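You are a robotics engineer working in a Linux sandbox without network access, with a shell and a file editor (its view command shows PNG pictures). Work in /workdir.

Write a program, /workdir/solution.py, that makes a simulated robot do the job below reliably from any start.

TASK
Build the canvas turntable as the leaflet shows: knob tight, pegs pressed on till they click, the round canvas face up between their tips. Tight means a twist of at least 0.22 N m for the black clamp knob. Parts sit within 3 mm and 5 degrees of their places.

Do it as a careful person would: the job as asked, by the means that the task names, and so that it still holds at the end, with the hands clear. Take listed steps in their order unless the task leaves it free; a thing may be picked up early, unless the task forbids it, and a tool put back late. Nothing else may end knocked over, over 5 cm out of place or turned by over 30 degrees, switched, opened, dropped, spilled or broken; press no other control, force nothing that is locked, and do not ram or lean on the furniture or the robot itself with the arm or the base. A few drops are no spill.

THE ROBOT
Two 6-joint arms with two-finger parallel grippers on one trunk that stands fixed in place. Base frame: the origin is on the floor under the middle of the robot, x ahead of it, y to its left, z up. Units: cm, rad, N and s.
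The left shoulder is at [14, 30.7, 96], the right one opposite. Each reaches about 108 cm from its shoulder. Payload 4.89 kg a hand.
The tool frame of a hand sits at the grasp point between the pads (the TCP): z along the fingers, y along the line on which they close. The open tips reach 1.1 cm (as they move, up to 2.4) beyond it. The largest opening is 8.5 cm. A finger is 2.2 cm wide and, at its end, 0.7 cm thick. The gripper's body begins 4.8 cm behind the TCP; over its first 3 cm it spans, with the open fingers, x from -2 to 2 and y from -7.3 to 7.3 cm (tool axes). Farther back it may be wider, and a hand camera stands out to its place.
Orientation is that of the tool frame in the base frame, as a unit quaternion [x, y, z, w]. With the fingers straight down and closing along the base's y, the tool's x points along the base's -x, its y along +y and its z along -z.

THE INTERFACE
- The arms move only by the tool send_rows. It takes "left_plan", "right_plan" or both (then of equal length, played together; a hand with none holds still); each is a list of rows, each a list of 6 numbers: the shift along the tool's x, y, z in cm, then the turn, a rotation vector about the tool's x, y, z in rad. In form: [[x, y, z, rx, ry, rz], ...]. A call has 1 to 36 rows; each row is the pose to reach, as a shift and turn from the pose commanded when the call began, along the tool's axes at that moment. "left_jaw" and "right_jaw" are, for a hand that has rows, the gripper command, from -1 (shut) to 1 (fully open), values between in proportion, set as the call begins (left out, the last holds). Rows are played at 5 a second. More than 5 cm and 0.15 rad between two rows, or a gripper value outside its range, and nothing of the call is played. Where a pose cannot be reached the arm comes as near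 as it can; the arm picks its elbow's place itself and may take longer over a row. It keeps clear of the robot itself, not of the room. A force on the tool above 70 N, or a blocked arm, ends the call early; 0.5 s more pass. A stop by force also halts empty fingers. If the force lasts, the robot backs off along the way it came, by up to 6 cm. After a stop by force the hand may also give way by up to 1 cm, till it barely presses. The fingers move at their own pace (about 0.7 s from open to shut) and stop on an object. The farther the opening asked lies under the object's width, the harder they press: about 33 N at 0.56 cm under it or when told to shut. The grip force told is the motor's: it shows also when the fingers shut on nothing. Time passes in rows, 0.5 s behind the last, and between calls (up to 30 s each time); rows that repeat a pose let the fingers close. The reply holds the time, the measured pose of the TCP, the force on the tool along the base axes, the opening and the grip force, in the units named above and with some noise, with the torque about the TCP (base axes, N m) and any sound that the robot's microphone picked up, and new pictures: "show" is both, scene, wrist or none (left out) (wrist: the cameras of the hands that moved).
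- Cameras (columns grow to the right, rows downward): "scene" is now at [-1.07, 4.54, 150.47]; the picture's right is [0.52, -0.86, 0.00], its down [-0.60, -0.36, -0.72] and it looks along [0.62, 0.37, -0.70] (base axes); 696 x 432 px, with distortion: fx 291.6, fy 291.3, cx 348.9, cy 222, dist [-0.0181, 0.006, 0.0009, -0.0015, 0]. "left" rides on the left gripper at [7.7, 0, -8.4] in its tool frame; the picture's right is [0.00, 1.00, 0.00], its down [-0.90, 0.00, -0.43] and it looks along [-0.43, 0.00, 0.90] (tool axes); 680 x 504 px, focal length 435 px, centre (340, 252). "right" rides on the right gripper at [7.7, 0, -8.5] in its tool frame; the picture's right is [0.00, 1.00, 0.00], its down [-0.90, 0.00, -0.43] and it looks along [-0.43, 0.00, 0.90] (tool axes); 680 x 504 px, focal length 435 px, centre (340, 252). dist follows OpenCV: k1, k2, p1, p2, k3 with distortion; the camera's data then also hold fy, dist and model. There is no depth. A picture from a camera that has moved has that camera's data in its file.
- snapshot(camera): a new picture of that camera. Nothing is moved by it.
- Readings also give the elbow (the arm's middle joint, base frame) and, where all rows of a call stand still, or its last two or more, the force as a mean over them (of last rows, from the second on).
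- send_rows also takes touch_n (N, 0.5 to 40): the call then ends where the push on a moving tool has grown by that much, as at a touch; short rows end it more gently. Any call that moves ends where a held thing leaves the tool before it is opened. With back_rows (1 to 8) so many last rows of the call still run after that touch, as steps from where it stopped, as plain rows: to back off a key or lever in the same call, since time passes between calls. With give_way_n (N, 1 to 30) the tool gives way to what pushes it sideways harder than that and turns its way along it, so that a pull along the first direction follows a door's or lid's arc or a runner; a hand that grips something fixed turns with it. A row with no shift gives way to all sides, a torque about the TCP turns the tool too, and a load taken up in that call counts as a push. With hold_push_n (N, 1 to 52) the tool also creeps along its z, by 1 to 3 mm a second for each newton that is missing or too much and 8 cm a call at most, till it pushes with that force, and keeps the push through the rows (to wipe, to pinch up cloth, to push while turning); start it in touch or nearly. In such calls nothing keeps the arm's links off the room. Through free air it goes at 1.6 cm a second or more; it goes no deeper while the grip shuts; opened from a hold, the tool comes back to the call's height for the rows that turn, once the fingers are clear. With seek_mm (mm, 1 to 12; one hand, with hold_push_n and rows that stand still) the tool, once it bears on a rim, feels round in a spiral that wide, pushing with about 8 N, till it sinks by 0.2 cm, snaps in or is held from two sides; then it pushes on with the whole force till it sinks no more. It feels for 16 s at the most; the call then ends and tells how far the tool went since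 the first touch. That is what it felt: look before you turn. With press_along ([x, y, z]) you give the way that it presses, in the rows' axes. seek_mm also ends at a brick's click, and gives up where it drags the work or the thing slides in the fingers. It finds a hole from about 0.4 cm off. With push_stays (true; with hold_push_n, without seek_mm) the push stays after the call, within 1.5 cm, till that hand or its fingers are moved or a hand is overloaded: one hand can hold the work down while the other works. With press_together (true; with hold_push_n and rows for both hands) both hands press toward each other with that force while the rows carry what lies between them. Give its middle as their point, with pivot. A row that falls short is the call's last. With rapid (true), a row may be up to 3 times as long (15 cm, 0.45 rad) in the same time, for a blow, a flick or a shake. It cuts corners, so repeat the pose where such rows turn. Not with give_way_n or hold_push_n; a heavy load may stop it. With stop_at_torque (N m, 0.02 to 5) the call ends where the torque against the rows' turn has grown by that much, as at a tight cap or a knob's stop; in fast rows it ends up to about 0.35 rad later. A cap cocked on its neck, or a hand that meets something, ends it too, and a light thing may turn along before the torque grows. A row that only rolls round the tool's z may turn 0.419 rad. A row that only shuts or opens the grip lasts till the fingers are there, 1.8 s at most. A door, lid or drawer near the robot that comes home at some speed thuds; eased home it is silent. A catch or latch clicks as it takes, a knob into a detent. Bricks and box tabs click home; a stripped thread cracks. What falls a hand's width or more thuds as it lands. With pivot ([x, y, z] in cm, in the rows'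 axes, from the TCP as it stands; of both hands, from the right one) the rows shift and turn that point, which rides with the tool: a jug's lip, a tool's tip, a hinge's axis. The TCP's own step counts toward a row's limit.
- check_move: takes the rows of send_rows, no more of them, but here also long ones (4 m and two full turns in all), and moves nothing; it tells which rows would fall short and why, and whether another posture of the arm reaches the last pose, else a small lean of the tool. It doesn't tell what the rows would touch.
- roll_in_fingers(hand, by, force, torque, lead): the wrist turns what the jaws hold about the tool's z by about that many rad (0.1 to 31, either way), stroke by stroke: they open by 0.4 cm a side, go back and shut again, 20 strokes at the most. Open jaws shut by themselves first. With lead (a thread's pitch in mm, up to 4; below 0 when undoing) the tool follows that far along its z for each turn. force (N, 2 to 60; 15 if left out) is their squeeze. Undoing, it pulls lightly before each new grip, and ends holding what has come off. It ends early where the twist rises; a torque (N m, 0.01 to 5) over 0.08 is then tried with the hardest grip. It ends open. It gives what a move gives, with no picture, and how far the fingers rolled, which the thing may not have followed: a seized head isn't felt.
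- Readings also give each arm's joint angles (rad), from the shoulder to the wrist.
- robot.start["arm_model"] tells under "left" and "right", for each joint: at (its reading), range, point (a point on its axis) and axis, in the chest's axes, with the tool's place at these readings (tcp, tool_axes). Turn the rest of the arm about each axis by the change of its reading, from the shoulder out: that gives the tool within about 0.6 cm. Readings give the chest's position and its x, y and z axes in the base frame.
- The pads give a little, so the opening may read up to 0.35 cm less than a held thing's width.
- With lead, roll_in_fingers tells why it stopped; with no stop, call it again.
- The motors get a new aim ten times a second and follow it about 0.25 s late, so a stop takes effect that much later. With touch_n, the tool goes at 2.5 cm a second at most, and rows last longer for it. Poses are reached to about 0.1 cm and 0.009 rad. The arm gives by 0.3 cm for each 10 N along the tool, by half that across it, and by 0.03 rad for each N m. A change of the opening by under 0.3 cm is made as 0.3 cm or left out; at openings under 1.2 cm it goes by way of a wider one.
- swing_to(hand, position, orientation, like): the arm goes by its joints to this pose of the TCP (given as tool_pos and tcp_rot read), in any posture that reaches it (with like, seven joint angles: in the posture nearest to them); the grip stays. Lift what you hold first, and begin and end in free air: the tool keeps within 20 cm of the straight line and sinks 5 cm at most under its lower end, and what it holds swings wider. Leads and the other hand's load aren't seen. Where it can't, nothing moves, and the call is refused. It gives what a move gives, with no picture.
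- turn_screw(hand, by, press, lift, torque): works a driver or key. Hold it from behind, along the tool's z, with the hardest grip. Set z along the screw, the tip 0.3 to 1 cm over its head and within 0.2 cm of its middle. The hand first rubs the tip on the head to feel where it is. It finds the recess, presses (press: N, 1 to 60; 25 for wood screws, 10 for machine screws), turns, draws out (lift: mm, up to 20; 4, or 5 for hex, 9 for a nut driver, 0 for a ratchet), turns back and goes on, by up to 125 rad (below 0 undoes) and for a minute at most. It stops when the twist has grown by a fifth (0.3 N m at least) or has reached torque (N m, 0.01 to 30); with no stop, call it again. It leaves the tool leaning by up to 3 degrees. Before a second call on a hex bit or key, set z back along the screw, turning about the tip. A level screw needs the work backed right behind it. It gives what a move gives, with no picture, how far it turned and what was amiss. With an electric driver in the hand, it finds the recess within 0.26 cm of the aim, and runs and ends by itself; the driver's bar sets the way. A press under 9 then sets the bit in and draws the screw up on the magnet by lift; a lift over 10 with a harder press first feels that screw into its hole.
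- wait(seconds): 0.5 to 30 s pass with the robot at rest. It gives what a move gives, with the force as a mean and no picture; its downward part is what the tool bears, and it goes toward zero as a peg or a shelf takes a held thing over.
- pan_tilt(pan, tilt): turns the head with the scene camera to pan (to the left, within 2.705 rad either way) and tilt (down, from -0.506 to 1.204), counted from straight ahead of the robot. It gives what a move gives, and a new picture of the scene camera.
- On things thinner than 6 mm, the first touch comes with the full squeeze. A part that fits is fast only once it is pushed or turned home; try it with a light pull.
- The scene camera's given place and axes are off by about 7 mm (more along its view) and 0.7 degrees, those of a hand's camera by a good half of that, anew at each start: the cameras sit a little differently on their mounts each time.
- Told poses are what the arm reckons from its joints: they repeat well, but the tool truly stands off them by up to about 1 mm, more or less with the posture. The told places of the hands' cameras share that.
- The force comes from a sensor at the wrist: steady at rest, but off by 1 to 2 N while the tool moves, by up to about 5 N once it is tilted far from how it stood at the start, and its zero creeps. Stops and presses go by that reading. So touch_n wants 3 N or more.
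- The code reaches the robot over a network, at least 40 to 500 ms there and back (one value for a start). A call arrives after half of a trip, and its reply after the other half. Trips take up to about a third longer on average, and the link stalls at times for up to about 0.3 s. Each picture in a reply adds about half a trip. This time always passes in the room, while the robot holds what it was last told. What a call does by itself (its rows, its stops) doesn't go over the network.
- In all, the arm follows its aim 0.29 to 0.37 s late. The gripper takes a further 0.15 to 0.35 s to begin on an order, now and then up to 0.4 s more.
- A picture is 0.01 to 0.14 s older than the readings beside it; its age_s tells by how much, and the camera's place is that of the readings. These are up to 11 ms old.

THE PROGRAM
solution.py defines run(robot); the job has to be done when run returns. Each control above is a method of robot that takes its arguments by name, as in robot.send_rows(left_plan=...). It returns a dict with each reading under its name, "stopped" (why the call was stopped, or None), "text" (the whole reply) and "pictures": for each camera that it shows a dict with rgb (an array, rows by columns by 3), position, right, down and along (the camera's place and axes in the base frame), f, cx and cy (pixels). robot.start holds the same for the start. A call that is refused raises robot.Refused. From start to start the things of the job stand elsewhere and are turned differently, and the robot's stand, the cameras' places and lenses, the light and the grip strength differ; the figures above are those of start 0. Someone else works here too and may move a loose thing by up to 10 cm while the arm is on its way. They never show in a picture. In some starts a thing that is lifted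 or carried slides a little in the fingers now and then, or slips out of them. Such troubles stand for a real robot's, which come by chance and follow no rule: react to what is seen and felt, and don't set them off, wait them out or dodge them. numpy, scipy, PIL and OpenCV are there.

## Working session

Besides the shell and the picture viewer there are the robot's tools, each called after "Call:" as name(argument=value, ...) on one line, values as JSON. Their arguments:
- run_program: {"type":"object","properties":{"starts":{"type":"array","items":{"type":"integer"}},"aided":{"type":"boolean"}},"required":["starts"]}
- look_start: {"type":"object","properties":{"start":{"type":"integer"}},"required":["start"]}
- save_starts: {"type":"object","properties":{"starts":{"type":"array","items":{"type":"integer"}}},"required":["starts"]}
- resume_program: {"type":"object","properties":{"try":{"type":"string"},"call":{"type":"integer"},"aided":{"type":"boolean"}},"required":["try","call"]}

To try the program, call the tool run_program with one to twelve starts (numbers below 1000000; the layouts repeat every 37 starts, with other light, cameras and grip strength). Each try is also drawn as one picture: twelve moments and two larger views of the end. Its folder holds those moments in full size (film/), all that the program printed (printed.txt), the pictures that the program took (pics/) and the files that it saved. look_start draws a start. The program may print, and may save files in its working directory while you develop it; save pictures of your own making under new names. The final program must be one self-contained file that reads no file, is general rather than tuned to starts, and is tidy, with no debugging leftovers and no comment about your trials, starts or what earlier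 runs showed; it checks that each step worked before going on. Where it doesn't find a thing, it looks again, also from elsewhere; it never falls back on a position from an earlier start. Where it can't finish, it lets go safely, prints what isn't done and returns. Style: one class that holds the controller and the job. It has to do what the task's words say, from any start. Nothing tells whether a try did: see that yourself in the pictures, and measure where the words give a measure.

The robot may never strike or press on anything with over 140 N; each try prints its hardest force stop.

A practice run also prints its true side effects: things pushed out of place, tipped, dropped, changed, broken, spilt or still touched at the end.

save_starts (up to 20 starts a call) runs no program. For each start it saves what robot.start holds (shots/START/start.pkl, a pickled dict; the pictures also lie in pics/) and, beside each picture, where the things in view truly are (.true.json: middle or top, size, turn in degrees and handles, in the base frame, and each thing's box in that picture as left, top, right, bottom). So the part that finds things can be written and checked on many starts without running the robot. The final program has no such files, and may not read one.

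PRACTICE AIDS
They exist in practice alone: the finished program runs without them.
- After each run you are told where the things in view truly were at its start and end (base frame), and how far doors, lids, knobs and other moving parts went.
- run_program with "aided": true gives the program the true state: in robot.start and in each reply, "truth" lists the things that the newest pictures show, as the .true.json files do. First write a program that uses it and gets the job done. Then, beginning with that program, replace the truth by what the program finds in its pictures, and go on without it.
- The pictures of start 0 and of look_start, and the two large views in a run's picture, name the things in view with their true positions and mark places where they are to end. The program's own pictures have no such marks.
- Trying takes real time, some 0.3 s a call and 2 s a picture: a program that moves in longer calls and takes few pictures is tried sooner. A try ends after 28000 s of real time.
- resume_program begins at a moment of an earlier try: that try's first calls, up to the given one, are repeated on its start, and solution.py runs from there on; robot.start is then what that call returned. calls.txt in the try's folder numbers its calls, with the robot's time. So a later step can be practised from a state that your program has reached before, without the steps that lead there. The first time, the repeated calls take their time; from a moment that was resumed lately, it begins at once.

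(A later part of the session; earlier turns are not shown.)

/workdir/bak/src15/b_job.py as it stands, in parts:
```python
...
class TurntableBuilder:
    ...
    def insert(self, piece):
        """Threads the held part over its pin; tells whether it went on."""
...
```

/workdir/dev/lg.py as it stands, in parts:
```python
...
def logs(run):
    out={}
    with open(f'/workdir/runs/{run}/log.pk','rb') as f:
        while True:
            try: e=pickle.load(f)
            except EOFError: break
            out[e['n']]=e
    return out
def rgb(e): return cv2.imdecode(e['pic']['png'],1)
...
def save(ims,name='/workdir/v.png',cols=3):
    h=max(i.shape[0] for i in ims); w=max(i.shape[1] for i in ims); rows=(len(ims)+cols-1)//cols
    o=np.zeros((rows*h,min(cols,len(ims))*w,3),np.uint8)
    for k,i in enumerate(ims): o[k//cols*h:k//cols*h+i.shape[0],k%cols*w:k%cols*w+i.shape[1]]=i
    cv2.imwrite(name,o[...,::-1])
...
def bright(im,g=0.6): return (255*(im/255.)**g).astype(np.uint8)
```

View /workdir/v.png

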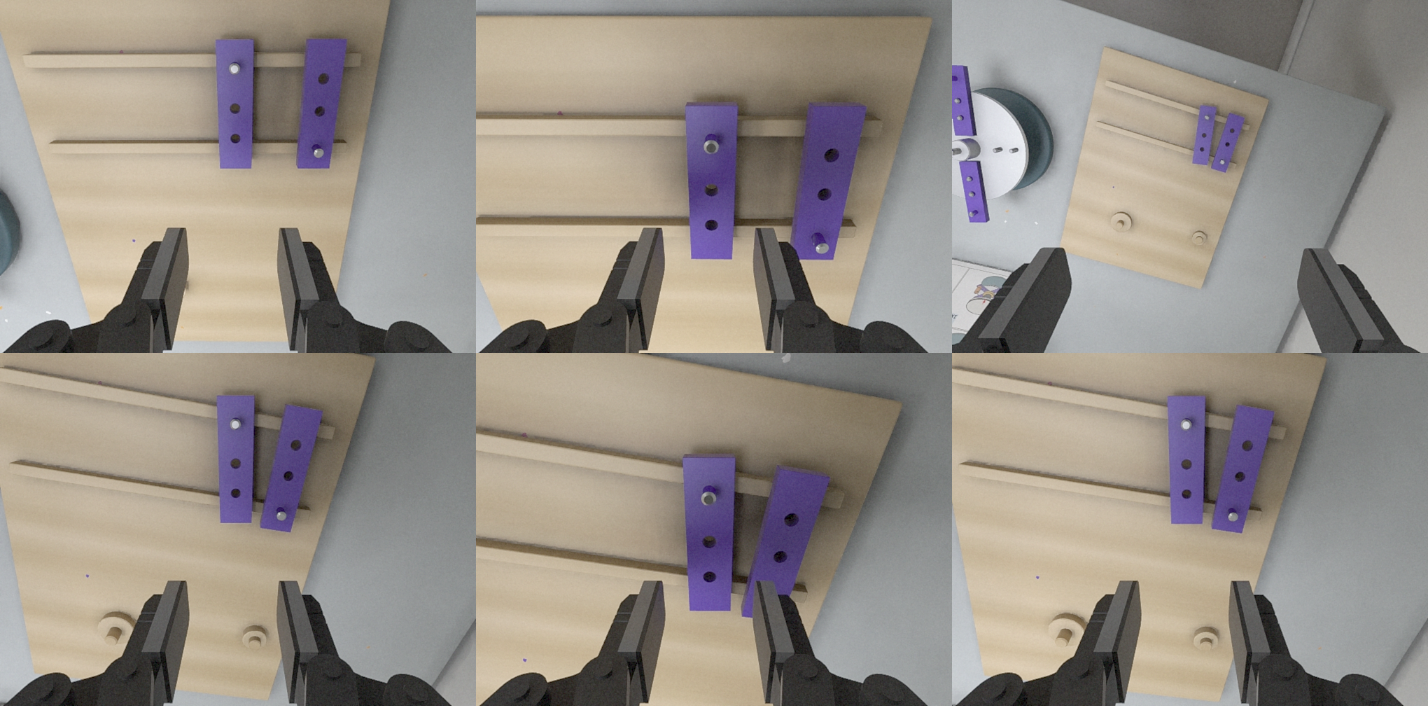

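```bash
cd /workdir; cut -c1-210 runs/020_start54/trace.txt | awk '/knob@214/{f=1} /peg@390/{f=0} f' | grep -v "LOOK\|ease_off\|travel<\|follow\|target\|best_grasp" | sed 's/stopped in row [0-9]* (left hand)/STOP/; s/<add<attempt//; s/the force on the tool changed.*//; s/ j7 [-0-9.]*//; s/ Mz[-0-9.]*//; s/sup \[[^]]*\]//' | head -120
```

```text
===== knob@214
    find (peg) -> P[68.22 27.2  74.9 ] yaw0.0 tilt0.0  ([68.2, 27.2, 77.2], -48.0, 0)
#219 t454.2 move<grasp<add n10 {'touch_n': 5} l[68.28, 27.11, 81.1] F[0.0, 0.4, 0.5] w1.64 STOP: 
#220 t455.6 move<grasp<add n3  l[68.27, 27.09, 81.23] F[0.2, -0.2, 0.0] w1.64
#221 t457.2 set_opening<grasp<add n1 {'left_jaw': -1.0} l[68.27, 27.09, 81.23] F[0.1, 0.0, 0.0] w1.07
    grasp (peg) -> True  
#222 t459.2 move n6  l[68.27, 27.11, 85.22] F[-0.2, -0.1, -0.3] w1.07
    measure_grip (~) -> True  grip [-0.04  0.09  6.33] tilt [-0.1  0.3] at [68.31 27.21 78.87] true ([68.2, 27.2, 81.3], -48.0, 2)
===== peg FAILED@224
    find (peg) -> P[62.22 63.18 74.  ] yaw0.0 tilt0.0  ([62.2, 63.2, 76.3], -118.0, 0)
#231 t473.7 move<grasp<add n10 {'touch_n': 5} l[62.33, 63.25, 80.22] F[0.2, -0.1, 1.5] w1.6 STOP: 
#232 t475.1 move<grasp<add n3  l[62.31, 63.23, 80.31] F[0.2, 0.3, 0.7] w1.6
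#233 t476.7 set_opening<grasp<add n1 {'left_jaw': -1.0} l[62.32, 63.23, 80.3] F[0.2, 0.2, 0.4] w1.07
    grasp (peg) -> True  
#234 t478.7 move n6  l[62.31, 63.24, 84.26] F[0.2, 0.5, -0.4] w1.07
    measure_grip (~) -> True  grip [-0.05  0.06  6.47] tilt [ 0.1 -0.3] at [62.34 63.24 77.75] true ([62.2, 63.2, 80.3], -117.0, 1)
    measure_grip (~) -> True  grip [-0.06  0.06  6.47] tilt [ 0.1 -0.3] at [62.36 53.14 88.33] true ([62.3, 53.0, 90.9], -93.0, 1)
#238 t485.4 move<thread<add n5 {'touch_n': 8} l[63.18, 54.16, 90.0] F[0.0, 0.2, 0.1] w1.07
    measure_grip (~) -> True  grip [-0.08  0.06  6.47] tilt [ 0.1 -0.3] at [63.21 54.24 83.51] true ([63.1, 54.1, 86.1], -93.0, 1)
#240 t489.5 thread n16 {'touch_n': 4} l[63.15, 54.15, 88.7] F[-0.1, -0.5, 0.7] w1.07 STOP: 
    work_down (peg) -> True  82.23
#241 t491.5 push<click_peg<add n6 {'hold_push_n': 28} l[63.51, 54.61, 87.83] F[1.6, 4.6, 23.0] w1.07 heard: snap
#246 t498.4 set_opening<release<add n1 {'left_jaw': -0.62} l[63.38, 54.41, 88.02] F[0.4, 0.5, 1.3] w1.55
    seated ((peg 8.00 8.30 0.79)) -> True  [([63.2, 54.2, 84.4], -93.0, 1), ([71.9, 23.3, 77.2], -48.0, 0), ([75.5, 19.3, 77.2], -48.0, 0), ([79.1, 15.3, 77.2], -48.0, 0)]
===== peg@248
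    find (peg) -> P[71.86 23.25 74.9 ] yaw0.0 tilt0.0  ([71.9, 23.3, 77.2], -48.0, 0)
#253 t511.3 move<grasp<add n10 {'touch_n': 5} l[71.88, 23.26, 81.13] F[0.3, 0.4, 2.0] w1.55
#254 t512.8 set_opening<grasp<add n1 {'left_jaw': -1.0} l[71.87, 23.25, 81.13] F[0.3, 0.1, 3.4] w1.07
    grasp (peg) -> True  
#255 t515.0 move n7  l[71.83, 23.25, 85.04] F[0.3, 0.7, 0.1] w1.07
    measure_grip (~) -> True  grip [-0.08 -0.01  6.23] tilt [0.  0.1] at [71.93 23.21 78.77] true ([71.8, 23.2, 81.2], -48.0, 0)
    measure_grip (~) -> True  grip [-0.05  0.    6.23] tilt [0.  0.1] at [57.44 47.96 88.53] true ([57.4, 48.0, 90.9], -76.0, 0)
#259 t524.1 move<thread<add n6 {'touch_n': 8} l[51.67, 51.73, 89.77] F[0.3, 0.4, 0.5] w1.07
    measure_grip (~) -> True  grip [-0.03 -0.02  6.23] tilt [0.  0.1] at [51.64 51.69 83.5 ] true ([51.7, 51.7, 85.9], -76.0, 0)
#261 t528.1 thread n16 {'touch_n': 4} l[51.66, 51.75, 88.73] F[0.6, -0.1, 0.6] w1.07 STOP: 
#262 t529.9 push<work_down<add n5 {'hold_push_n': 10} l[51.7, 51.76, 88.41] F[-1.9, 1.2, 7.7] w1.07
    work_down (peg) -> True  82.18
#263 t531.9 push<click_peg<add n6 {'hold_push_n': 28} l[51.5, 51.99, 87.76] F[-4.5, 1.9, 24.9] w1.07 heard: snap
#266 t536.8 set_opening<release<add n1 {'left_jaw': -0.62} l[51.43, 51.86, 87.86] F[0.1, 0.4, 3.0] w1.55
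    seated ((peg 8.00 8.30 2.36)) -> True  [([63.3, 54.2, 84.4], -94.0, 1), ([51.9, 51.8, 84.4], -77.0, 1), ([75.5, 19.3, 77.2], -48.0, 0), ([79.1, 15.3, 77.2], -48.0, 0)]
===== peg@268
    find (peg) -> P[75.5  19.24 74.9 ] yaw0.0 tilt0.0  ([75.5, 19.3, 77.2], -48.0, 0)
#273 t550.0 move<grasp<add n9 {'touch_n': 5} l[75.56, 19.24, 81.11] F[0.2, -0.6, 2.7] w1.55
#274 t551.4 set_opening<grasp<add n1 {'left_jaw': -1.0} l[75.55, 19.24, 81.12] F[-0.1, 0.1, 3.0] w1.07
    grasp (peg) -> True  
#275 t553.6 move n7  l[75.53, 19.27, 85.08] F[0.4, 0.7, 0.3] w1.07
    measure_grip (~) -> True  grip [-0.05 -0.01  6.22] tilt [0.  0.2] at [75.58 19.25 78.83] true ([75.5, 19.3, 81.2], -48.0, 0)
===== peg FAILED@277
    find (peg) -> P[74.44 21.12 76.08] yaw-63.1 tilt89.9  ([75.5, 19.0, 76.1], 27.0, 90)
    make_room (peg P[74.44 21.12 76.08] yaw-63.1 tilt89.9) -> False  
#291 t592.6 move<grasp<add n3  l[79.37, 11.08, 91.55] F[2.5, -1.0, -0.8] w3.8 left hand out of reach, approached as far as the arm can: row 1 (row 1: joint 3 at its end (1 is at the should
    grasp (peg) -> False  
===== peg FAILED@291
    find (peg) -> P[74.5  21.13 76.01] yaw117.7 tilt89.8  ([75.5, 19.0, 76.1], 27.0, 90)
    make_room (peg P[74.5  21.13 76.01] yaw117.7 tilt89.8) -> False  
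#299 t614.4 move<grasp<add n3  l[79.41, 11.16, 91.47] F[2.3, -0.9, -0.2] w3.8 left hand out of reach, approached as far as the arm can: row 1 (row 1: joint 3 at its end (1 is at the should
    grasp (peg) -> False  
===== peg FAILED@299
    find (peg) -> P[74.51 21.17 75.9 ] yaw-63.2 tilt88.3  ([75.5, 19.0, 76.1], 27.0, 90)
    make_room (peg P[74.51 21.17 75.9 ] yaw-63.2 tilt88.3) -> False  
#306 t636.6 move<grasp<add n10 {'touch_n': 5} l[75.69, 18.78, 77.66] F[1.9, -1.3, -0.2] w3.8
#307 t638.2 set_opening<grasp<add n1 {'left_jaw': -1.0} l[75.69, 18.77, 77.66] F[2.2, -1.2, 0.1] w2.31
    grasp (peg) -> True  
#308 t640.5 move n7  l[76.6, 16.86, 81.09] F[2.2, -1.1, -0.5] w2.31
    measure_grip (~) -> True  grip [-1.52  0.05  2.73] tilt [49.  -0.6] at [75.32 19.27 79.47] true ([76.4, 17.1, 79.5], 26.0, 90)
#312 t653.0 move<set_down<add n14 {'touch_n': 4} l[68.96, 28.62, 77.59] F[0.1, 0.3, 0.6] w2.31 STOP: 
#313 t654.4 set_opening<release<set_down n1 {'left_jaw': -0.11} l[68.95, 28.62, 77.59] F[-0.4, 0.2, -0.4] w3.84
#314 t656.4 move<set_down<add n6  l[71.11, 32.34, 80.18] F[-0.1, -0.3, -0.7] w3.84
    set_down () -> None  
===== peg FAILED@314
    find (peg) -> P[67.73 26.42 74.  ] yaw0.0 tilt0.0  ([68.2, 27.2, 77.2], -106.0, 0)
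    grasp (peg) -> False  
===== peg FAILED@320
    find (peg) -> P[68.22 27.2  74.9 ] yaw0.0 tilt0.0  ([68.2, 27.2, 77.2], -106.0, 0)
#327 t678.8 move<grasp<add n9 {'touch_n': 5} l[68.23, 27.23, 81.11] F[0.4, 0.2, 0.9] w1.6
#328 t680.2 set_opening<grasp<add n1 {'left_jaw': -1.0} l[68.23, 27.23, 81.11] F[0.3, 0.3, 0.8] w1.07
    grasp (peg) -> True  
#329 t682.4 move n7  l[68.26, 27.21, 85.07] F[0.3, 0.2, -0.5] w1.07
    measure_grip (~) -> True  grip [-0.06 -0.02  6.21] tilt [-0.1  0.3] at [68.3  27.18 78.83] true ([68.3, 27.2, 81.2], -106.0, 0)
    measure_grip (~) -> True  grip [-0.07 -0.02  6.21] tilt [-0.1  0.3] at [58.08 46.09 88.6 ] true ([58.1, 46.0, 91.0], -48.0, 0)
#333 t691.6 move<thread<add n6 {'touch_n': 8} l[54.34, 40.15, 89.67] F[0.3, 0.7, 0.5] w1.07
    measure_grip (~) -> True  grip [-0.28 -0.05  6.89] tilt [-3.9  0.6] at [54.5  40.33 82.77] true ([54.3, 40.1, 85.8], -47.0, 0)
#335 t693.8 move<thread<add n3 {'touch_n': 8} l[53.96, 39.62, 90.38] F[1.2, 0.3, -0.3] w1.07
    measure_grip (~) -> True  grip [-0.28 -0.04  6.89] tilt [-3.9  0.6] at [54.35 40.28 83.5 ] true ([54.1, 39.9, 86.5], -47.0, 4)
#337 t697.9 thread n16 {'touch_n': 4} l[53.98, 39.56, 89.07] F[1.1, 0.3, 0.7] w1.07 STOP: 
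    work_down (peg) -> True  82.22
#338 t699.9 push<click_peg<add n6 {'hold_push_n': 28} l[53.91, 39.16, 88.64] F[-1.1, -4.3, 25.9] w1.07
#339 t701.9 push<click_peg<add n6 {'hold_push_n': 40} l[53.94, 39.11, 88.55] F[-1.5, -7.0, 38.2] w1.07
#340 t703.9 push<click_peg<add n6 {'hold_push_n': 50} l[54.03, 39.03, 88.49] F[-1.4, -8.9, 47.6] w1.07
#344 t709.9 move n5  l[53.86, 39.33, 91.73] F[0.6, 0.4, -0.5] w1.07
    measure_grip (~) -> True  grip [-0.2   0.    6.55] tilt [-1.5  0.3] at [58.06 46.23 88.19] true ([58.0, 46.1, 90.9], -47.0, 0)
#347 t717.4 move<thread<add n6 {'touch_n': 8} l[54.31, 39.92, 90.06] F[0.5, 0.7, 0.2] w1.07
    measure_grip (~) -> True  grip [-0.15 -0.01  6.55] tilt [-1.5  0.3] at [54.46 40.16 83.47] true ([54.3, 40.0, 86.2], -46.0, 1)
#349 t721.6 thread n16 {'touch_n': 4} l[54.27, 40.01, 88.72] F[0.9, 0.7, 1.2] w1.07 STOP: 
    work_down (peg) -> True  82.18
#350 t723.6 push<click_peg<add n6 {'hold_push_n': 28} l[54.35, 39.74, 88.09] F[0.0, -0.3, 24.2] w1.07
#351 t725.6 push<click_peg<add n6 {'hold_push_n': 40} l[54.29, 39.65, 87.64] F[-1.3, -5.1, 38.6] w1.07 heard: snap
#355 t731.2 set_opening<release<add n1 {'left_jaw': -0.62} l[54.15, 39.77, 87.82] F[1.5, 0.9, 2.9] w1.55
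    seated ((peg 8.00 8.30 3.93)) -> True  [([63.0, 54.4, 84.4], -92.0, 0), ([51.7, 51.6, 84.4], -75.0, 1), ([54.5, 40.2, 84.4], -45.0, 0), ([79.1, 15.3, 77.2], -48.0, 0)]
===== peg@357
    find (peg) -> P[79.15 15.27 74.9 ] yaw0.0 tilt0.0  ([79.1, 15.3, 77.2], -48.0, 0)
#362 t744.5 move<grasp<add n9 {'touch_n': 5} l[79.19, 15.25, 81.13] F[0.7, -0.1, 1.1] w1.55 STOP: 
#363 t745.9 move<grasp<add n3  l[79.19, 15.23, 81.23] F[0.4, 0.2, 0.4] w1.55
#364 t747.4 set_opening<grasp<add n1 {'left_jaw': -1.0} l[79.19, 15.23, 81.23] F[0.6, 0.2, 0.7] w1.07
    grasp (peg) -> True  
#365 t749.4 move n6  l[79.18, 15.25, 85.21] F[0.7, 0.2, 0.0] w1.07
    measure_grip (~) -> True  grip [-0.    0.01  6.33] tilt [-0.1  0.2] at [79.22 15.26 78.85] true ([79.1, 15.3, 81.2], -48.0, 0)
===== peg FAILED@367
    find (peg) -> P[75.81 21.72 74.9 ] yaw0.0 tilt0.0  ([75.8, 21.7, 77.2], -81.0, 0)
#374 t764.1 move<grasp<add n10 {'touch_n': 5} l[75.92, 21.73, 81.11] F[0.2, 0.3, 1.7] w1.6 STOP: 
#375 t765.5 move<grasp<add n3  l[75.91, 21.73, 81.21] F[0.2, 0.5, 0.5] w1.6
#376 t766.9 set_opening<grasp<add n1 {'left_jaw': -1.0} l[75.91, 21.73, 81.21] F[0.5, 0.5, 0.5] w1.07
    grasp (peg) -> True  
#377 t768.9 move n6  l[75.91, 21.69, 85.18] F[0.6, 0.0, -0.2] w1.07
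    measure_grip (~) -> True  grip [-0.07  0.04  6.43] tilt [ 0.2 -0.1] at [75.95 21.69 78.72] true ([75.8, 21.7, 81.2], -81.0, 0)
    measure_grip (~) -> True  grip [-0.08  0.04  6.43] tilt [ 0.2 -0.1] at [64.62 43.78 88.36] true ([64.5, 43.9, 90.9], -106.0, 1)
#381 t776.5 move<thread<add n5 {'touch_n': 8} l[65.83, 43.1, 89.9] F[0.4, 0.4, 0.7] w1.07
    measure_grip (~) -> True  grip [-0.07  0.03  6.43] tilt [ 0.2 -0.1] at [65.88 43.06 83.45] true ([65.8, 43.1, 86.0], -106.0, 1)
#383 t780.6 thread n16 {'touch_n': 4} l[65.85, 42.99, 88.75] F[0.6, 0.3, 1.8] w1.07 STOP: 
    work_down (peg) -> True  82.32
```

```bash
cd /workdir; cut -c1-230 runs/016_start51/trace.txt | awk '/peg@251/{f=1} /FAILED@276/{f=0} f' | grep -v "LOOK\|follow\|target\|best_grasp" | sed 's/stopped in row [0-9]* (left hand)/STOP/; s/<add<attempt//; s/the force on the tool changed.*//; s/ j7 [-0-9.]*//; s/ Mz[-0-9.]*//' | tail -22; grep -n "def click_peg" -A14 bak/src16/b_job.py; grep '"peg": part' -A1 bak/src16/a_vision.py
```

```text
#256 t577.6 move<grasp<add n13 {'touch_n': 5} l[75.69, 20.85, 78.28] F[-0.2, 0.0, 0.0] w3.67
#257 t579.2 set_opening<grasp<add n1 {'left_jaw': -1.0} l[75.69, 20.87, 78.21] F[0.2, 0.5, 0.3] w2.41
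    grasp (peg) -> True sup [0.66 0.23 0.84 0.82] 
#258 t581.3 move n6  l[75.65, 20.84, 82.23] F[-0.1, -0.1, -0.1] w2.41
    measure_grip (~) -> True sup [0.6  0.81] grip [-0.06  0.02  3.31] tilt [-0.  -0.1] at [75.68 20.93 78.91] true ([75.4, 20.9, 81.3], -49.0, 0)
#260 t585.5 travel<look_at_turntable<thread n13  l[62.18, 42.39, 94.91] F[0.2, 0.8, -0.3] w2.41
    measure_grip (~) -> True sup [0.68 0.76] grip [-0.09  0.02  3.31] tilt [-0.  -0.1] at [62.25 42.39 91.58] true ([62.0, 42.3, 94.0], -19.0, 0)
#262 t591.6 move<thread<add n7 {'touch_n': 8} l[57.19, 38.64, 86.78] F[0.8, 0.3, -0.3] w2.41
    measure_grip (~) -> True sup [0.54 0.74] grip [-0.09  0.02  3.31] tilt [-0.  -0.1] at [57.26 38.66 83.47] true ([57.0, 38.6, 85.9], -19.0, 0)
#264 t596.0 thread n16 {'touch_n': 4} l[57.19, 38.63, 85.82] F[0.4, 1.0, 1.4] w2.41 STOP: 
#265 t598.0 push<work_down<add n5 {'hold_push_n': 10} l[57.15, 38.61, 85.75] F[-1.3, -0.6, 9.6] w2.41
    work_down (peg) -> True sup [] 82.44
#266 t600.1 push<click_peg<add n6 {'hold_push_n': 28} l[57.21, 38.54, 85.43] F[-1.0, 2.0, 24.3] w2.41
#267 t602.3 push<click_peg<add n6 {'hold_push_n': 40} l[57.3, 38.56, 84.18] F[0.9, 3.4, 27.5] w2.41
#268 t604.4 push<click_peg<add n6 {'hold_push_n': 50} l[57.26, 38.6, 84.18] F[-5.3, 4.1, 49.5] w2.41
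#269 t605.9 ease_off n3  l[57.26, 38.62, 84.19] F[3.3, 3.0, 11.6] w2.41
#270 t607.5 ease_off n3  l[57.21, 38.64, 84.27] F[3.4, 5.5, 4.9] w2.41
#271 t609.0 ease_off n3  l[57.17, 38.63, 84.3] F[3.5, 5.7, 1.5] w2.41
#272 t611.4 set_opening<release<add n1 {'left_jaw': -0.13} l[57.14, 38.6, 84.44] F[-0.8, -0.9, 2.5] w3.67
#273 t613.7 travel<seated<add n7  l[62.08, 42.56, 94.57] F[0.0, 0.3, -0.3] w3.67
#275 t622.6 travel<seated<add n7  l[61.5, 44.07, 98.79] F[-0.1, 0.3, -0.2] w3.67
    seated ((peg 8.00 8.30 3.93)) -> False sup [0.23 0.66 0.14 0.24] [([67.4, 51.5, 84.4], -33.0, 1), ([55.8, 51.1, 84.4], -30.0, 1), ([55.9, 30.2, 75.2], 172.0, 91), ([78.9, 16.7, 77.2], -49.0, 0)]
634:    def click_peg(self, piece):
635-        """Presses the held peg till it clicks, leaning outward as the platter gives under it."""
636-        lean = 0.04 * unit(yaw_of(self.stand) + piece[3] + np.pi / 2)
637-        self.push(28, rows=6, goal=turned(self.tool, lean, np.r_[self.carried[:2, 3], 79.4]))
638-        for force in (40, 50):
639-            if not self.clicked:
640-                self.push(force, rows=6)
641-
642-    def release(self):
643-        width, self.held = PARTS[self.held.name].width, None
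644-        self.set_opening(width + 1.3)
645-
646-    def seated(self, piece):
647-        """Looks whether the part lies in its place on the turntable, from a second side if need be."""
648-        name, before, others = piece[0], self.stand, self.built()
    "peg": part(model([(0, 0, 1.2, 0, 3.7)], [(0, 0, 0.3, 4.7)]),
                BOARD, (0, 1.2, 3.7), ((0.45, 0.88), (0.55, 9), ANY), 2.4, 1.0, 2.1, 82.0, 83.0),
```

```bash
cd /workdir; for r in runs/020_*; do echo $r; grep -h "work_down (peg)\|push<click_peg" $r/trace.txt | sed 's/.*work_down (peg) -> True sup \[\] /\n z/; s/.*hold_push_n.: \([0-9]*\)} l\[[^]]*\] F\[[^,]*, [^,]*, \([^]]*\)\].* j7 [-0-9.]*/ \1:\2/; s/heard: //' | tr -d '\n'; echo; done; cut -c1-200 runs/020_start59/trace.txt | awk '/washer@37/{f=1} /platter@114/{f=0} f' | grep -v "LOOK\|follow\|target\|best_grasp\|travel\|ease_off" | sed 's/stopped in row [0-9]* (left hand)/STOP/; s/<add<attempt//; s/the force on the tool changed.*//; s/ j7 [-0-9.]*//; s/sup \[[^]]*\]//; s/push<work_down<add//' | cut -c1-130 | head -64
```

```text
runs/020_start41
 z82.32 28:25.8 40:40.7 snap z82.29 28:24.2 snap z82.44 28:26.1 snap z82.35 28:22.3 snap
runs/020_start52
 z82.12 28:27.9 snap z82.31 28:24.5 snap z82.38 28:18.8 snap z82.34 28:19.5 snap
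runs/020_start53
 z82.36 28:22.6 snap z82.42 28:25.2 snap z82.36 28:24.0 snap z82.33 28:21.1 snap
runs/020_start54
 z82.23 28:23.0 snap z82.18 28:24.9 snap z82.22 28:25.9 40:38.2 50:47.6 z82.18 28:24.2 40:38.6 snap z82.32 28:21.3 snap
runs/020_start55
 z82.34 28:26.4 40:40.0 snap z82.27 28:26.3 snap z82.34 28:25.4 snap z82.4 28:20.2 snap
runs/020_start56
 z82.33 28:27.8 40:39.5 50:50.5 z81.95 28:25.9 snap z82.34 28:21.0 snap z82.33 28:21.2 snap z82.34 28:24.6 40:39.2 snap
runs/020_start57

runs/020_start59
 z82.17 28:26.1 snap z82.23 28:28.4 z82.33 28:21.9 snap z82.43 28:19.4 snap
===== washer@37
    find (bearing) -> P[72.34 33.24 74.9 ] yaw0.0 tilt0.0  ([72.4, 33.2, 75.4], -47.0, 0)
#42 t87.5 move<grasp<add n10 {'touch_n': 5} l[72.42, 33.22, 77.45] F[-0.2, 0.3, 0.6] Mz0.0 w4.56
#43 t89.8 set_opening<grasp<add n1 {'left_jaw': -1.0} l[72.42, 33.22, 77.47] F[-0.3, 0.4, 0.9] Mz0.0 w3.16
    grasp (bearing) -> True  
#44 t92.0 move n7  l[72.43, 33.28, 81.45] F[-0.5, 0.2, -0.7] Mz-0.01 w3.16
    measure_grip (~) -> True  grip [-0.03  0.04  2.55] tilt [-0.8 -1.1] at [72.46 33.33 78.85] true ([72.4, 33.3, 79.4], -47.0, 0)
    measure_grip (~) -> True  grip [-0.02  0.05  2.55] tilt [-0.8 -1.1] at [69.23 53.14 87.42] true ([69.2, 53.1, 87.9], -47.0, 1)
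#48 t99.2 move<thread<add n5 {'touch_n': 8} l[66.5, 53.04, 83.44] F[0.0, -0.5, -0.1] Mz0.01 w3.13
    measure_grip (~) -> True  grip [-0.03  0.05  2.55] tilt [-0.8 -1.1] at [66.6  53.1  80.86] true ([66.6, 53.0, 81.4], -48.0, 1)
#50 t102.6 thread n24 {'touch_n': 4} l[66.57, 53.04, 82.72] F[0.1, 0.0, 1.1] Mz0.02 w3.13 STOP: 
#51 t104.4  n5 {'hold_push_n': 5} l[66.57, 53.04, 82.71] F[1.9, 1.3, 4.8] Mz0.0 w3.13
#52 t106.1  n5 {'hold_push_n': 5} l[66.55, 53.04, 82.65] F[1.7, 1.5, 4.6] Mz0.01 w3.13
#53 t107.9  n5 {'hold_push_n': 5} l[66.56, 53.05, 82.45] F[2.1, 1.2, 2.3] Mz0.0 w3.13
#54 t109.7  n5 {'hold_push_n': 5} l[66.57, 53.05, 82.18] F[2.6, 1.3, 2.6] Mz0.01 w3.13
#55 t111.5  n5 {'hold_push_n': 5} l[66.59, 53.03, 82.15] F[1.5, 1.0, 6.5] Mz-0.08 w3.13
#56 t113.2  n5 {'hold_push_n': 5} l[66.59, 53.02, 82.14] F[2.2, 1.8, 4.0] Mz-0.09 w3.13
#57 t130.4  n5 {'hold_push_n': 8, 'seek_mm': 2} l[66.58, 53.04, 81.94] F[2.1, -4.0, 8.6] Mz0.06 w3.13 the left tool went since the
#58 t132.2  n5 {'hold_push_n': 8} l[66.58, 53.09, 81.93] F[0.9, -2.5, 8.8] Mz0.09 w3.13
#59 t133.9  n5 {'hold_push_n': 8} l[66.58, 53.11, 81.89] F[0.4, -2.9, 6.7] Mz0.07 w3.13
#60 t135.7  n5 {'hold_push_n': 8} l[66.57, 53.09, 81.18] F[2.2, -1.9, 2.2] Mz0.0 w3.13
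#61 t136.9 move<work_down<add n9 {'touch_n': 5} l[66.58, 53.08, 80.87] F[2.7, -1.7, -1.8] Mz0.0 w3.13 STOP: 
#62 t138.7  n5 {'hold_push_n': 8} l[66.59, 53.11, 80.75] F[2.3, -5.3, 6.9] Mz0.08 w3.13
#63 t140.5  n5 {'hold_push_n': 8} l[66.59, 53.13, 80.72] F[2.3, -5.0, 7.2] Mz0.07 w3.13
#64 t147.6  n5 {'hold_push_n': 10, 'seek_mm': 4} l[66.7, 53.11, 80.63] F[-0.3, 0.0, -0.3] Mz-0.04 w3.13 the left tool went since t
    work_down (bearing) -> False  78.08
#65 t149.4 move n5  l[66.68, 53.13, 83.65] F[-0.4, 0.0, -0.6] Mz-0.01 w3.13
    measure_grip (~) -> True  grip [-0.04  0.05  2.55] tilt [-0.8 -1.1] at [69.33 53.18 87.35] true ([69.3, 53.1, 87.9], -46.0, 0)
#68 t155.4 move<thread<add n5 {'touch_n': 8} l[66.46, 53.08, 83.45] F[-0.2, 0.3, 0.0] Mz0.0 w3.13
    measure_grip (~) -> True  grip [-0.06  0.04  2.55] tilt [-0.8 -1.1] at [66.53 53.13 80.89] true ([66.5, 53.1, 81.4], -46.0, 1)
#70 t158.7 thread n24 {'touch_n': 4} l[66.59, 53.05, 82.71] F[-0.2, 0.6, 1.0] Mz0.01 w3.13 STOP: 
#71 t160.5  n5 {'hold_push_n': 5} l[66.59, 53.05, 82.71] F[1.2, 1.5, 4.3] Mz0.01 w3.13
#72 t162.3  n5 {'hold_push_n': 5} l[66.59, 53.04, 82.66] F[1.7, 1.1, 6.2] Mz0.01 w3.13
#73 t164.0  n5 {'hold_push_n': 5} l[66.57, 53.03, 82.35] F[2.2, 2.2, 2.1] Mz0.01 w3.13
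#74 t165.6 move<work_down<add n13 {'touch_n': 5} l[66.58, 53.04, 81.85] F[0.3, -0.1, 0.1] Mz0.0 w3.08 STOP: 
#75 t167.3  n5 {'hold_push_n': 5} l[66.58, 53.04, 81.66] F[2.1, 1.4, 4.3] Mz-0.05 w3.08
#76 t169.1  n5 {'hold_push_n': 5} l[66.59, 53.02, 81.65] F[2.0, 1.5, 4.6] Mz-0.1 w3.08
#77 t170.9  n5 {'hold_push_n': 5} l[66.59, 53.02, 81.63] F[2.2, 1.9, 4.0] Mz-0.08 w3.08
#78 t187.8  n5 {'hold_push_n': 8, 'seek_mm': 2} l[66.56, 53.0, 81.44] F[5.5, 3.7, 7.5] Mz0.09 w3.08 the left tool went since the f
#79 t189.6  n5 {'hold_push_n': 8} l[66.52, 53.02, 81.42] F[4.6, 4.6, 7.5] Mz0.09 w3.08
#80 t191.4  n5 {'hold_push_n': 8} l[66.53, 53.03, 81.39] F[2.9, 4.8, 8.3] Mz0.09 w3.08
#81 t193.1  n5 {'hold_push_n': 8} l[66.54, 53.04, 81.02] F[4.8, 2.6, 4.2] Mz0.01 w3.08
#82 t194.3 move<work_down<add n8 {'touch_n': 5} l[66.56, 53.02, 80.73] F[4.4, 2.6, -3.0] Mz0.0 w3.08 STOP: 
#83 t196.1  n5 {'hold_push_n': 8} l[66.53, 53.03, 80.38] F[6.7, 3.4, 5.0] Mz0.0 w3.08
#84 t197.2 move<work_down<add n5 {'touch_n': 5} l[66.53, 53.02, 80.15] F[4.3, 2.6, -3.2] Mz0.01 w3.08 STOP: 
#85 t198.9  n5 {'hold_push_n': 8} l[66.52, 53.04, 80.14] F[5.9, 4.1, 7.8] Mz0.06 w3.08
#86 t206.0  n5 {'hold_push_n': 10, 'seek_mm': 4} l[66.64, 53.08, 80.08] F[-0.2, 0.4, 0.6] Mz-0.04 w3.08 the left tool went since t
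    work_down (bearing) -> True  77.53
#87 t207.4 set_opening<release<add n1 {'left_jaw': 0.08} l[66.64, 53.07, 80.08] F[0.3, 0.1, 0.3] Mz0.0 w4.59
    seated ((bearing 3.40 0.00 0.00)) -> True  [([66.7, 53.0, 78.1], -46.0, 1)]
===== bearing@89
    find (platter) -> P[51.   73.43 75.7 ] yaw24.7 tilt0.0  ([51.1, 73.4, 78.7], -20.0, 0)
#94 t219.8 move<grasp<add n9 {'touch_n': 5} l[51.07, 73.47, 81.18] F[-0.1, -0.5, 0.3] Mz0.02 w4.0
#95 t221.2 set_opening<grasp<add n1 {'left_jaw': -1.0} l[51.07, 73.46, 81.18] F[0.0, -0.7, 0.7] Mz0.01 w2.51
    grasp (platter) -> True  
#96 t223.2 move n6  l[51.08, 73.43, 85.21] F[-0.2, 0.1, -3.3] Mz0.0 w2.51
    measure_grip (~) -> True  grip [0.02 0.05 5.44] tilt [-0.5 -0.2] at [51.03 73.52 79.73] true ([51.1, 73.5, 82.8], -20.0, 0)
    measure_grip (~) -> True  grip [0.04 0.02 5.97] tilt [-0.5  0.2] at [74.26 54.85 84.04] true ([74.3, 54.8, 87.0], -33.0, 0)
#100 t231.6 move<thread<add n6 {'touch_n': 8} l[66.49, 53.02, 86.93] F[0.3, 0.0, -3.2] Mz0.0 w2.51
    measure_grip (~) -> True  grip [0.04 0.04 5.97] tilt [-0.5  0.2] at [66.47 53.13 80.93] true ([66.5, 53.0, 83.9], -32.0, 0)
#102 t236.3 thread n20 {'touch_n': 4} l[66.58, 52.95, 84.62] F[0.1, 0.1, -2.2] Mz0.02 w2.51 STOP: 
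#103 t238.1  n5 {'hold_push_n': 5} l[66.58, 52.95, 84.61] F[0.2, 0.2, 0.9] Mz0.02 w2.51
#104 t239.9  n5 {'hold_push_n': 5} l[66.56, 52.96, 84.59] F[0.3, 0.2, 0.8] Mz0.0 w2.51
#105 t241.6  n5 {'hold_push_n': 5} l[66.56, 52.95, 84.59] F[0.3, 0.3, 0.4] Mz0.01 w2.51
```

```bash
cd /workdir; awk '/FAILED@277/{f=1} /FAILED@320/{f=0} f' runs/020_start54/trace.txt | grep "best_grasp\|travel<grasp\|find (\|travel<find" | sed 's/<add<attempt//; s/ F\[[^]]*\]//; s/left hand out of reach, approached as far as the arm can/OOR/' | cut -c1-200 | head -24; grep -n "snap$\|heard" runs/020_start59/trace.txt | cut -c1-60,150-230; cat > /tmp/v.py <<'E'
import sys; sys.path.insert(0,'/workdir/dev')
from lg import *
L=logs('020_start54'); ks=[k for k in L if 277<k<321]; print(ks,[L[k]['where'][:9] for k in ks])
save([bright(cv2.resize(rgb(L[k]),None,fx=.55,fy=.55)) for k in (ks[1],ks[3],ks[-2],ks[-1])],cols=4)
E
python3 /tmp/v.py
```

```text
#280 t562.8 travel<find<grasp n10 {'left_jaw': -0.11} l[77.77, 18.87, 85.74] Mz-0.01 w3.8 j7 -0.005
#282 t568.6 travel<find<grasp n12 {'left_jaw': -0.11} l[77.07, 20.92, 86.42] Mz-0.02 w3.8 j7 0.681
#284 t575.2 travel<find<grasp n17 {'left_jaw': -0.11} l[76.96, 17.64, 86.36] Mz0.0 w3.8 j7 -0.677
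    find (peg) -> P[74.44 21.12 76.08] yaw-63.1 tilt89.9 sup [0.43 0.43 0.64 0.64] ([75.5, 19.0, 76.1], 27.0, 90)
    best_grasp (peg P[74.44 21.12 76.08] yaw-63.1 tilt89.9) -> (P[75.71 18.65 77.56] yaw-62.9 tilt32.6 -1.74) sup [] 
#288 t589.4 travel<grasp<add n21 {'left_jaw': -0.11} l[79.49, 11.27, 91.24] Mz0.1 w3.8 j7 2.431 OOR: row 14 (row 14: joint 3 at its end (1 is at the shou
#289 t590.6 travel<grasp<add n9 {'left_jaw': -0.11} l[79.38, 11.23, 91.35] Mz0.1 w3.8 j7 2.433 OOR: row 2 (row 2: joint 3 at its end (1 is at the should
#290 t591.6 travel<grasp<add n8 {'left_jaw': -0.11} l[79.38, 11.23, 91.37] Mz0.1 w3.8 j7 2.443 OOR: row 1 (row 1: joint 3 at its end (1 is at the should
#292 t598.4 travel<find<grasp n25 {'left_jaw': -0.11} l[77.5, 19.04, 86.5] Mz0.0 w3.8 j7 -0.005
    find (peg) -> P[74.5  21.13 76.01] yaw117.7 tilt89.8 sup [0.58 0.58 0.61 0.6 ] ([75.5, 19.0, 76.1], 27.0, 90)
    best_grasp (peg P[74.5  21.13 76.01] yaw117.7 tilt89.8) -> (P[75.76 18.65 77.56] yaw-63.1 tilt32.9 -1.78) sup [] 
#296 t611.1 travel<grasp<add n21 {'left_jaw': -0.11} l[79.51, 11.19, 91.31] Mz0.1 w3.8 j7 2.421 OOR: row 14 (row 14: joint 3 at its end (1 is at the shou
#297 t612.2 travel<grasp<add n8 {'left_jaw': -0.11} l[79.49, 11.22, 91.28] Mz0.09 w3.8 j7 2.428 OOR: row 1 (row 1: joint 3 at its end (1 is at the should
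#298 t613.4 travel<grasp<add n9 {'left_jaw': -0.11} l[79.41, 11.17, 91.27] Mz0.12 w3.8 j7 2.429 OOR: row 2 (row 2: joint 3 at its end (1 is at the should
#300 t620.0 travel<find<grasp n24 {'left_jaw': -0.11} l[77.58, 18.88, 86.47] Mz-0.01 w3.8 j7 0.005
    find (peg) -> P[74.51 21.17 75.9 ] yaw-63.2 tilt88.3 sup [0.56 0.58 0.64 0.64] ([75.5, 19.0, 76.1], 27.0, 90)
    best_grasp (peg P[74.51 21.17 75.9 ] yaw-63.2 tilt88.3) -> (P[75.73 18.71 77.57] yaw-63.4 tilt31.0 -1.59) sup [] 
#304 t633.6 travel<grasp<add n20 {'left_jaw': -0.11} l[76.5, 17.11, 80.59] Mz0.06 w3.8 j7 2.391
    best_grasp (peg P[68.22 27.26 74.87] yaw60.0 tilt0.0) -> (P[68.22 27.26 80.96] yaw178.7 tilt0.0 2.00) sup [] 
#315 t658.9 travel<find<grasp n28 {'left_jaw': -0.62} l[79.81, 47.67, 90.79] Mz-0.04 w1.64 j7 0.342 OOR: row 8 (row 8: joint 3 at its end (1 is at the should
#316 t659.9 travel<find<grasp n21 {'left_jaw': -0.62} l[79.79, 47.78, 90.88] Mz0.0 w1.64 j7 0.34 OOR: row 1 (row 1: joint 3 at its end (1 is at the should
#317 t660.9 travel<find<grasp n21 {'left_jaw': -0.62} l[79.77, 47.97, 91.06] Mz0.0 w1.64 j7 0.34 OOR: row 1 (row 1: joint 3 at its end (1 is at the should
    find (peg) -> P[67.73 26.42 74.  ] yaw0.0 tilt0.0 sup [0.85 0.21 0.26 0.84] ([68.2, 27.2, 77.2], -106.0, 0)
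    best_grasp (peg P[67.73 26.42 74.  ] yaw0.0 tilt0.0) -> (P[67.73 26.42 80.09] yaw177.9 tilt0.0 2.00) sup [] 
407:#273 t605.3 push<click_peg<add n6 {'hold_push_n': 28} l[
441:#295 t652.7 push<work_down<add n5 {'hold_push_n': 10, 'sent since the first touch: [-0.07, -0.04, -0.38] heard: snap stopped in row 5 (le
477:#317 t693.6 push<click_peg<add n6 {'hold_push_n': 28} l[
511:#338 t730.9 push<click_peg<add n6 {'hold_push_n': 28} l[
[279, 281, 283, 285, 287, 293, 295, 301, 303, 305, 309, 318, 320] ['overlook<', 'find<gras', 'find<gras', 'find<gras', 'settled<f', 'find<gras', 'settled<f', 'find<gras', 'settled<f', 'grasp<add', 'add<attem', 'find<gras', 'grasp<add']
```

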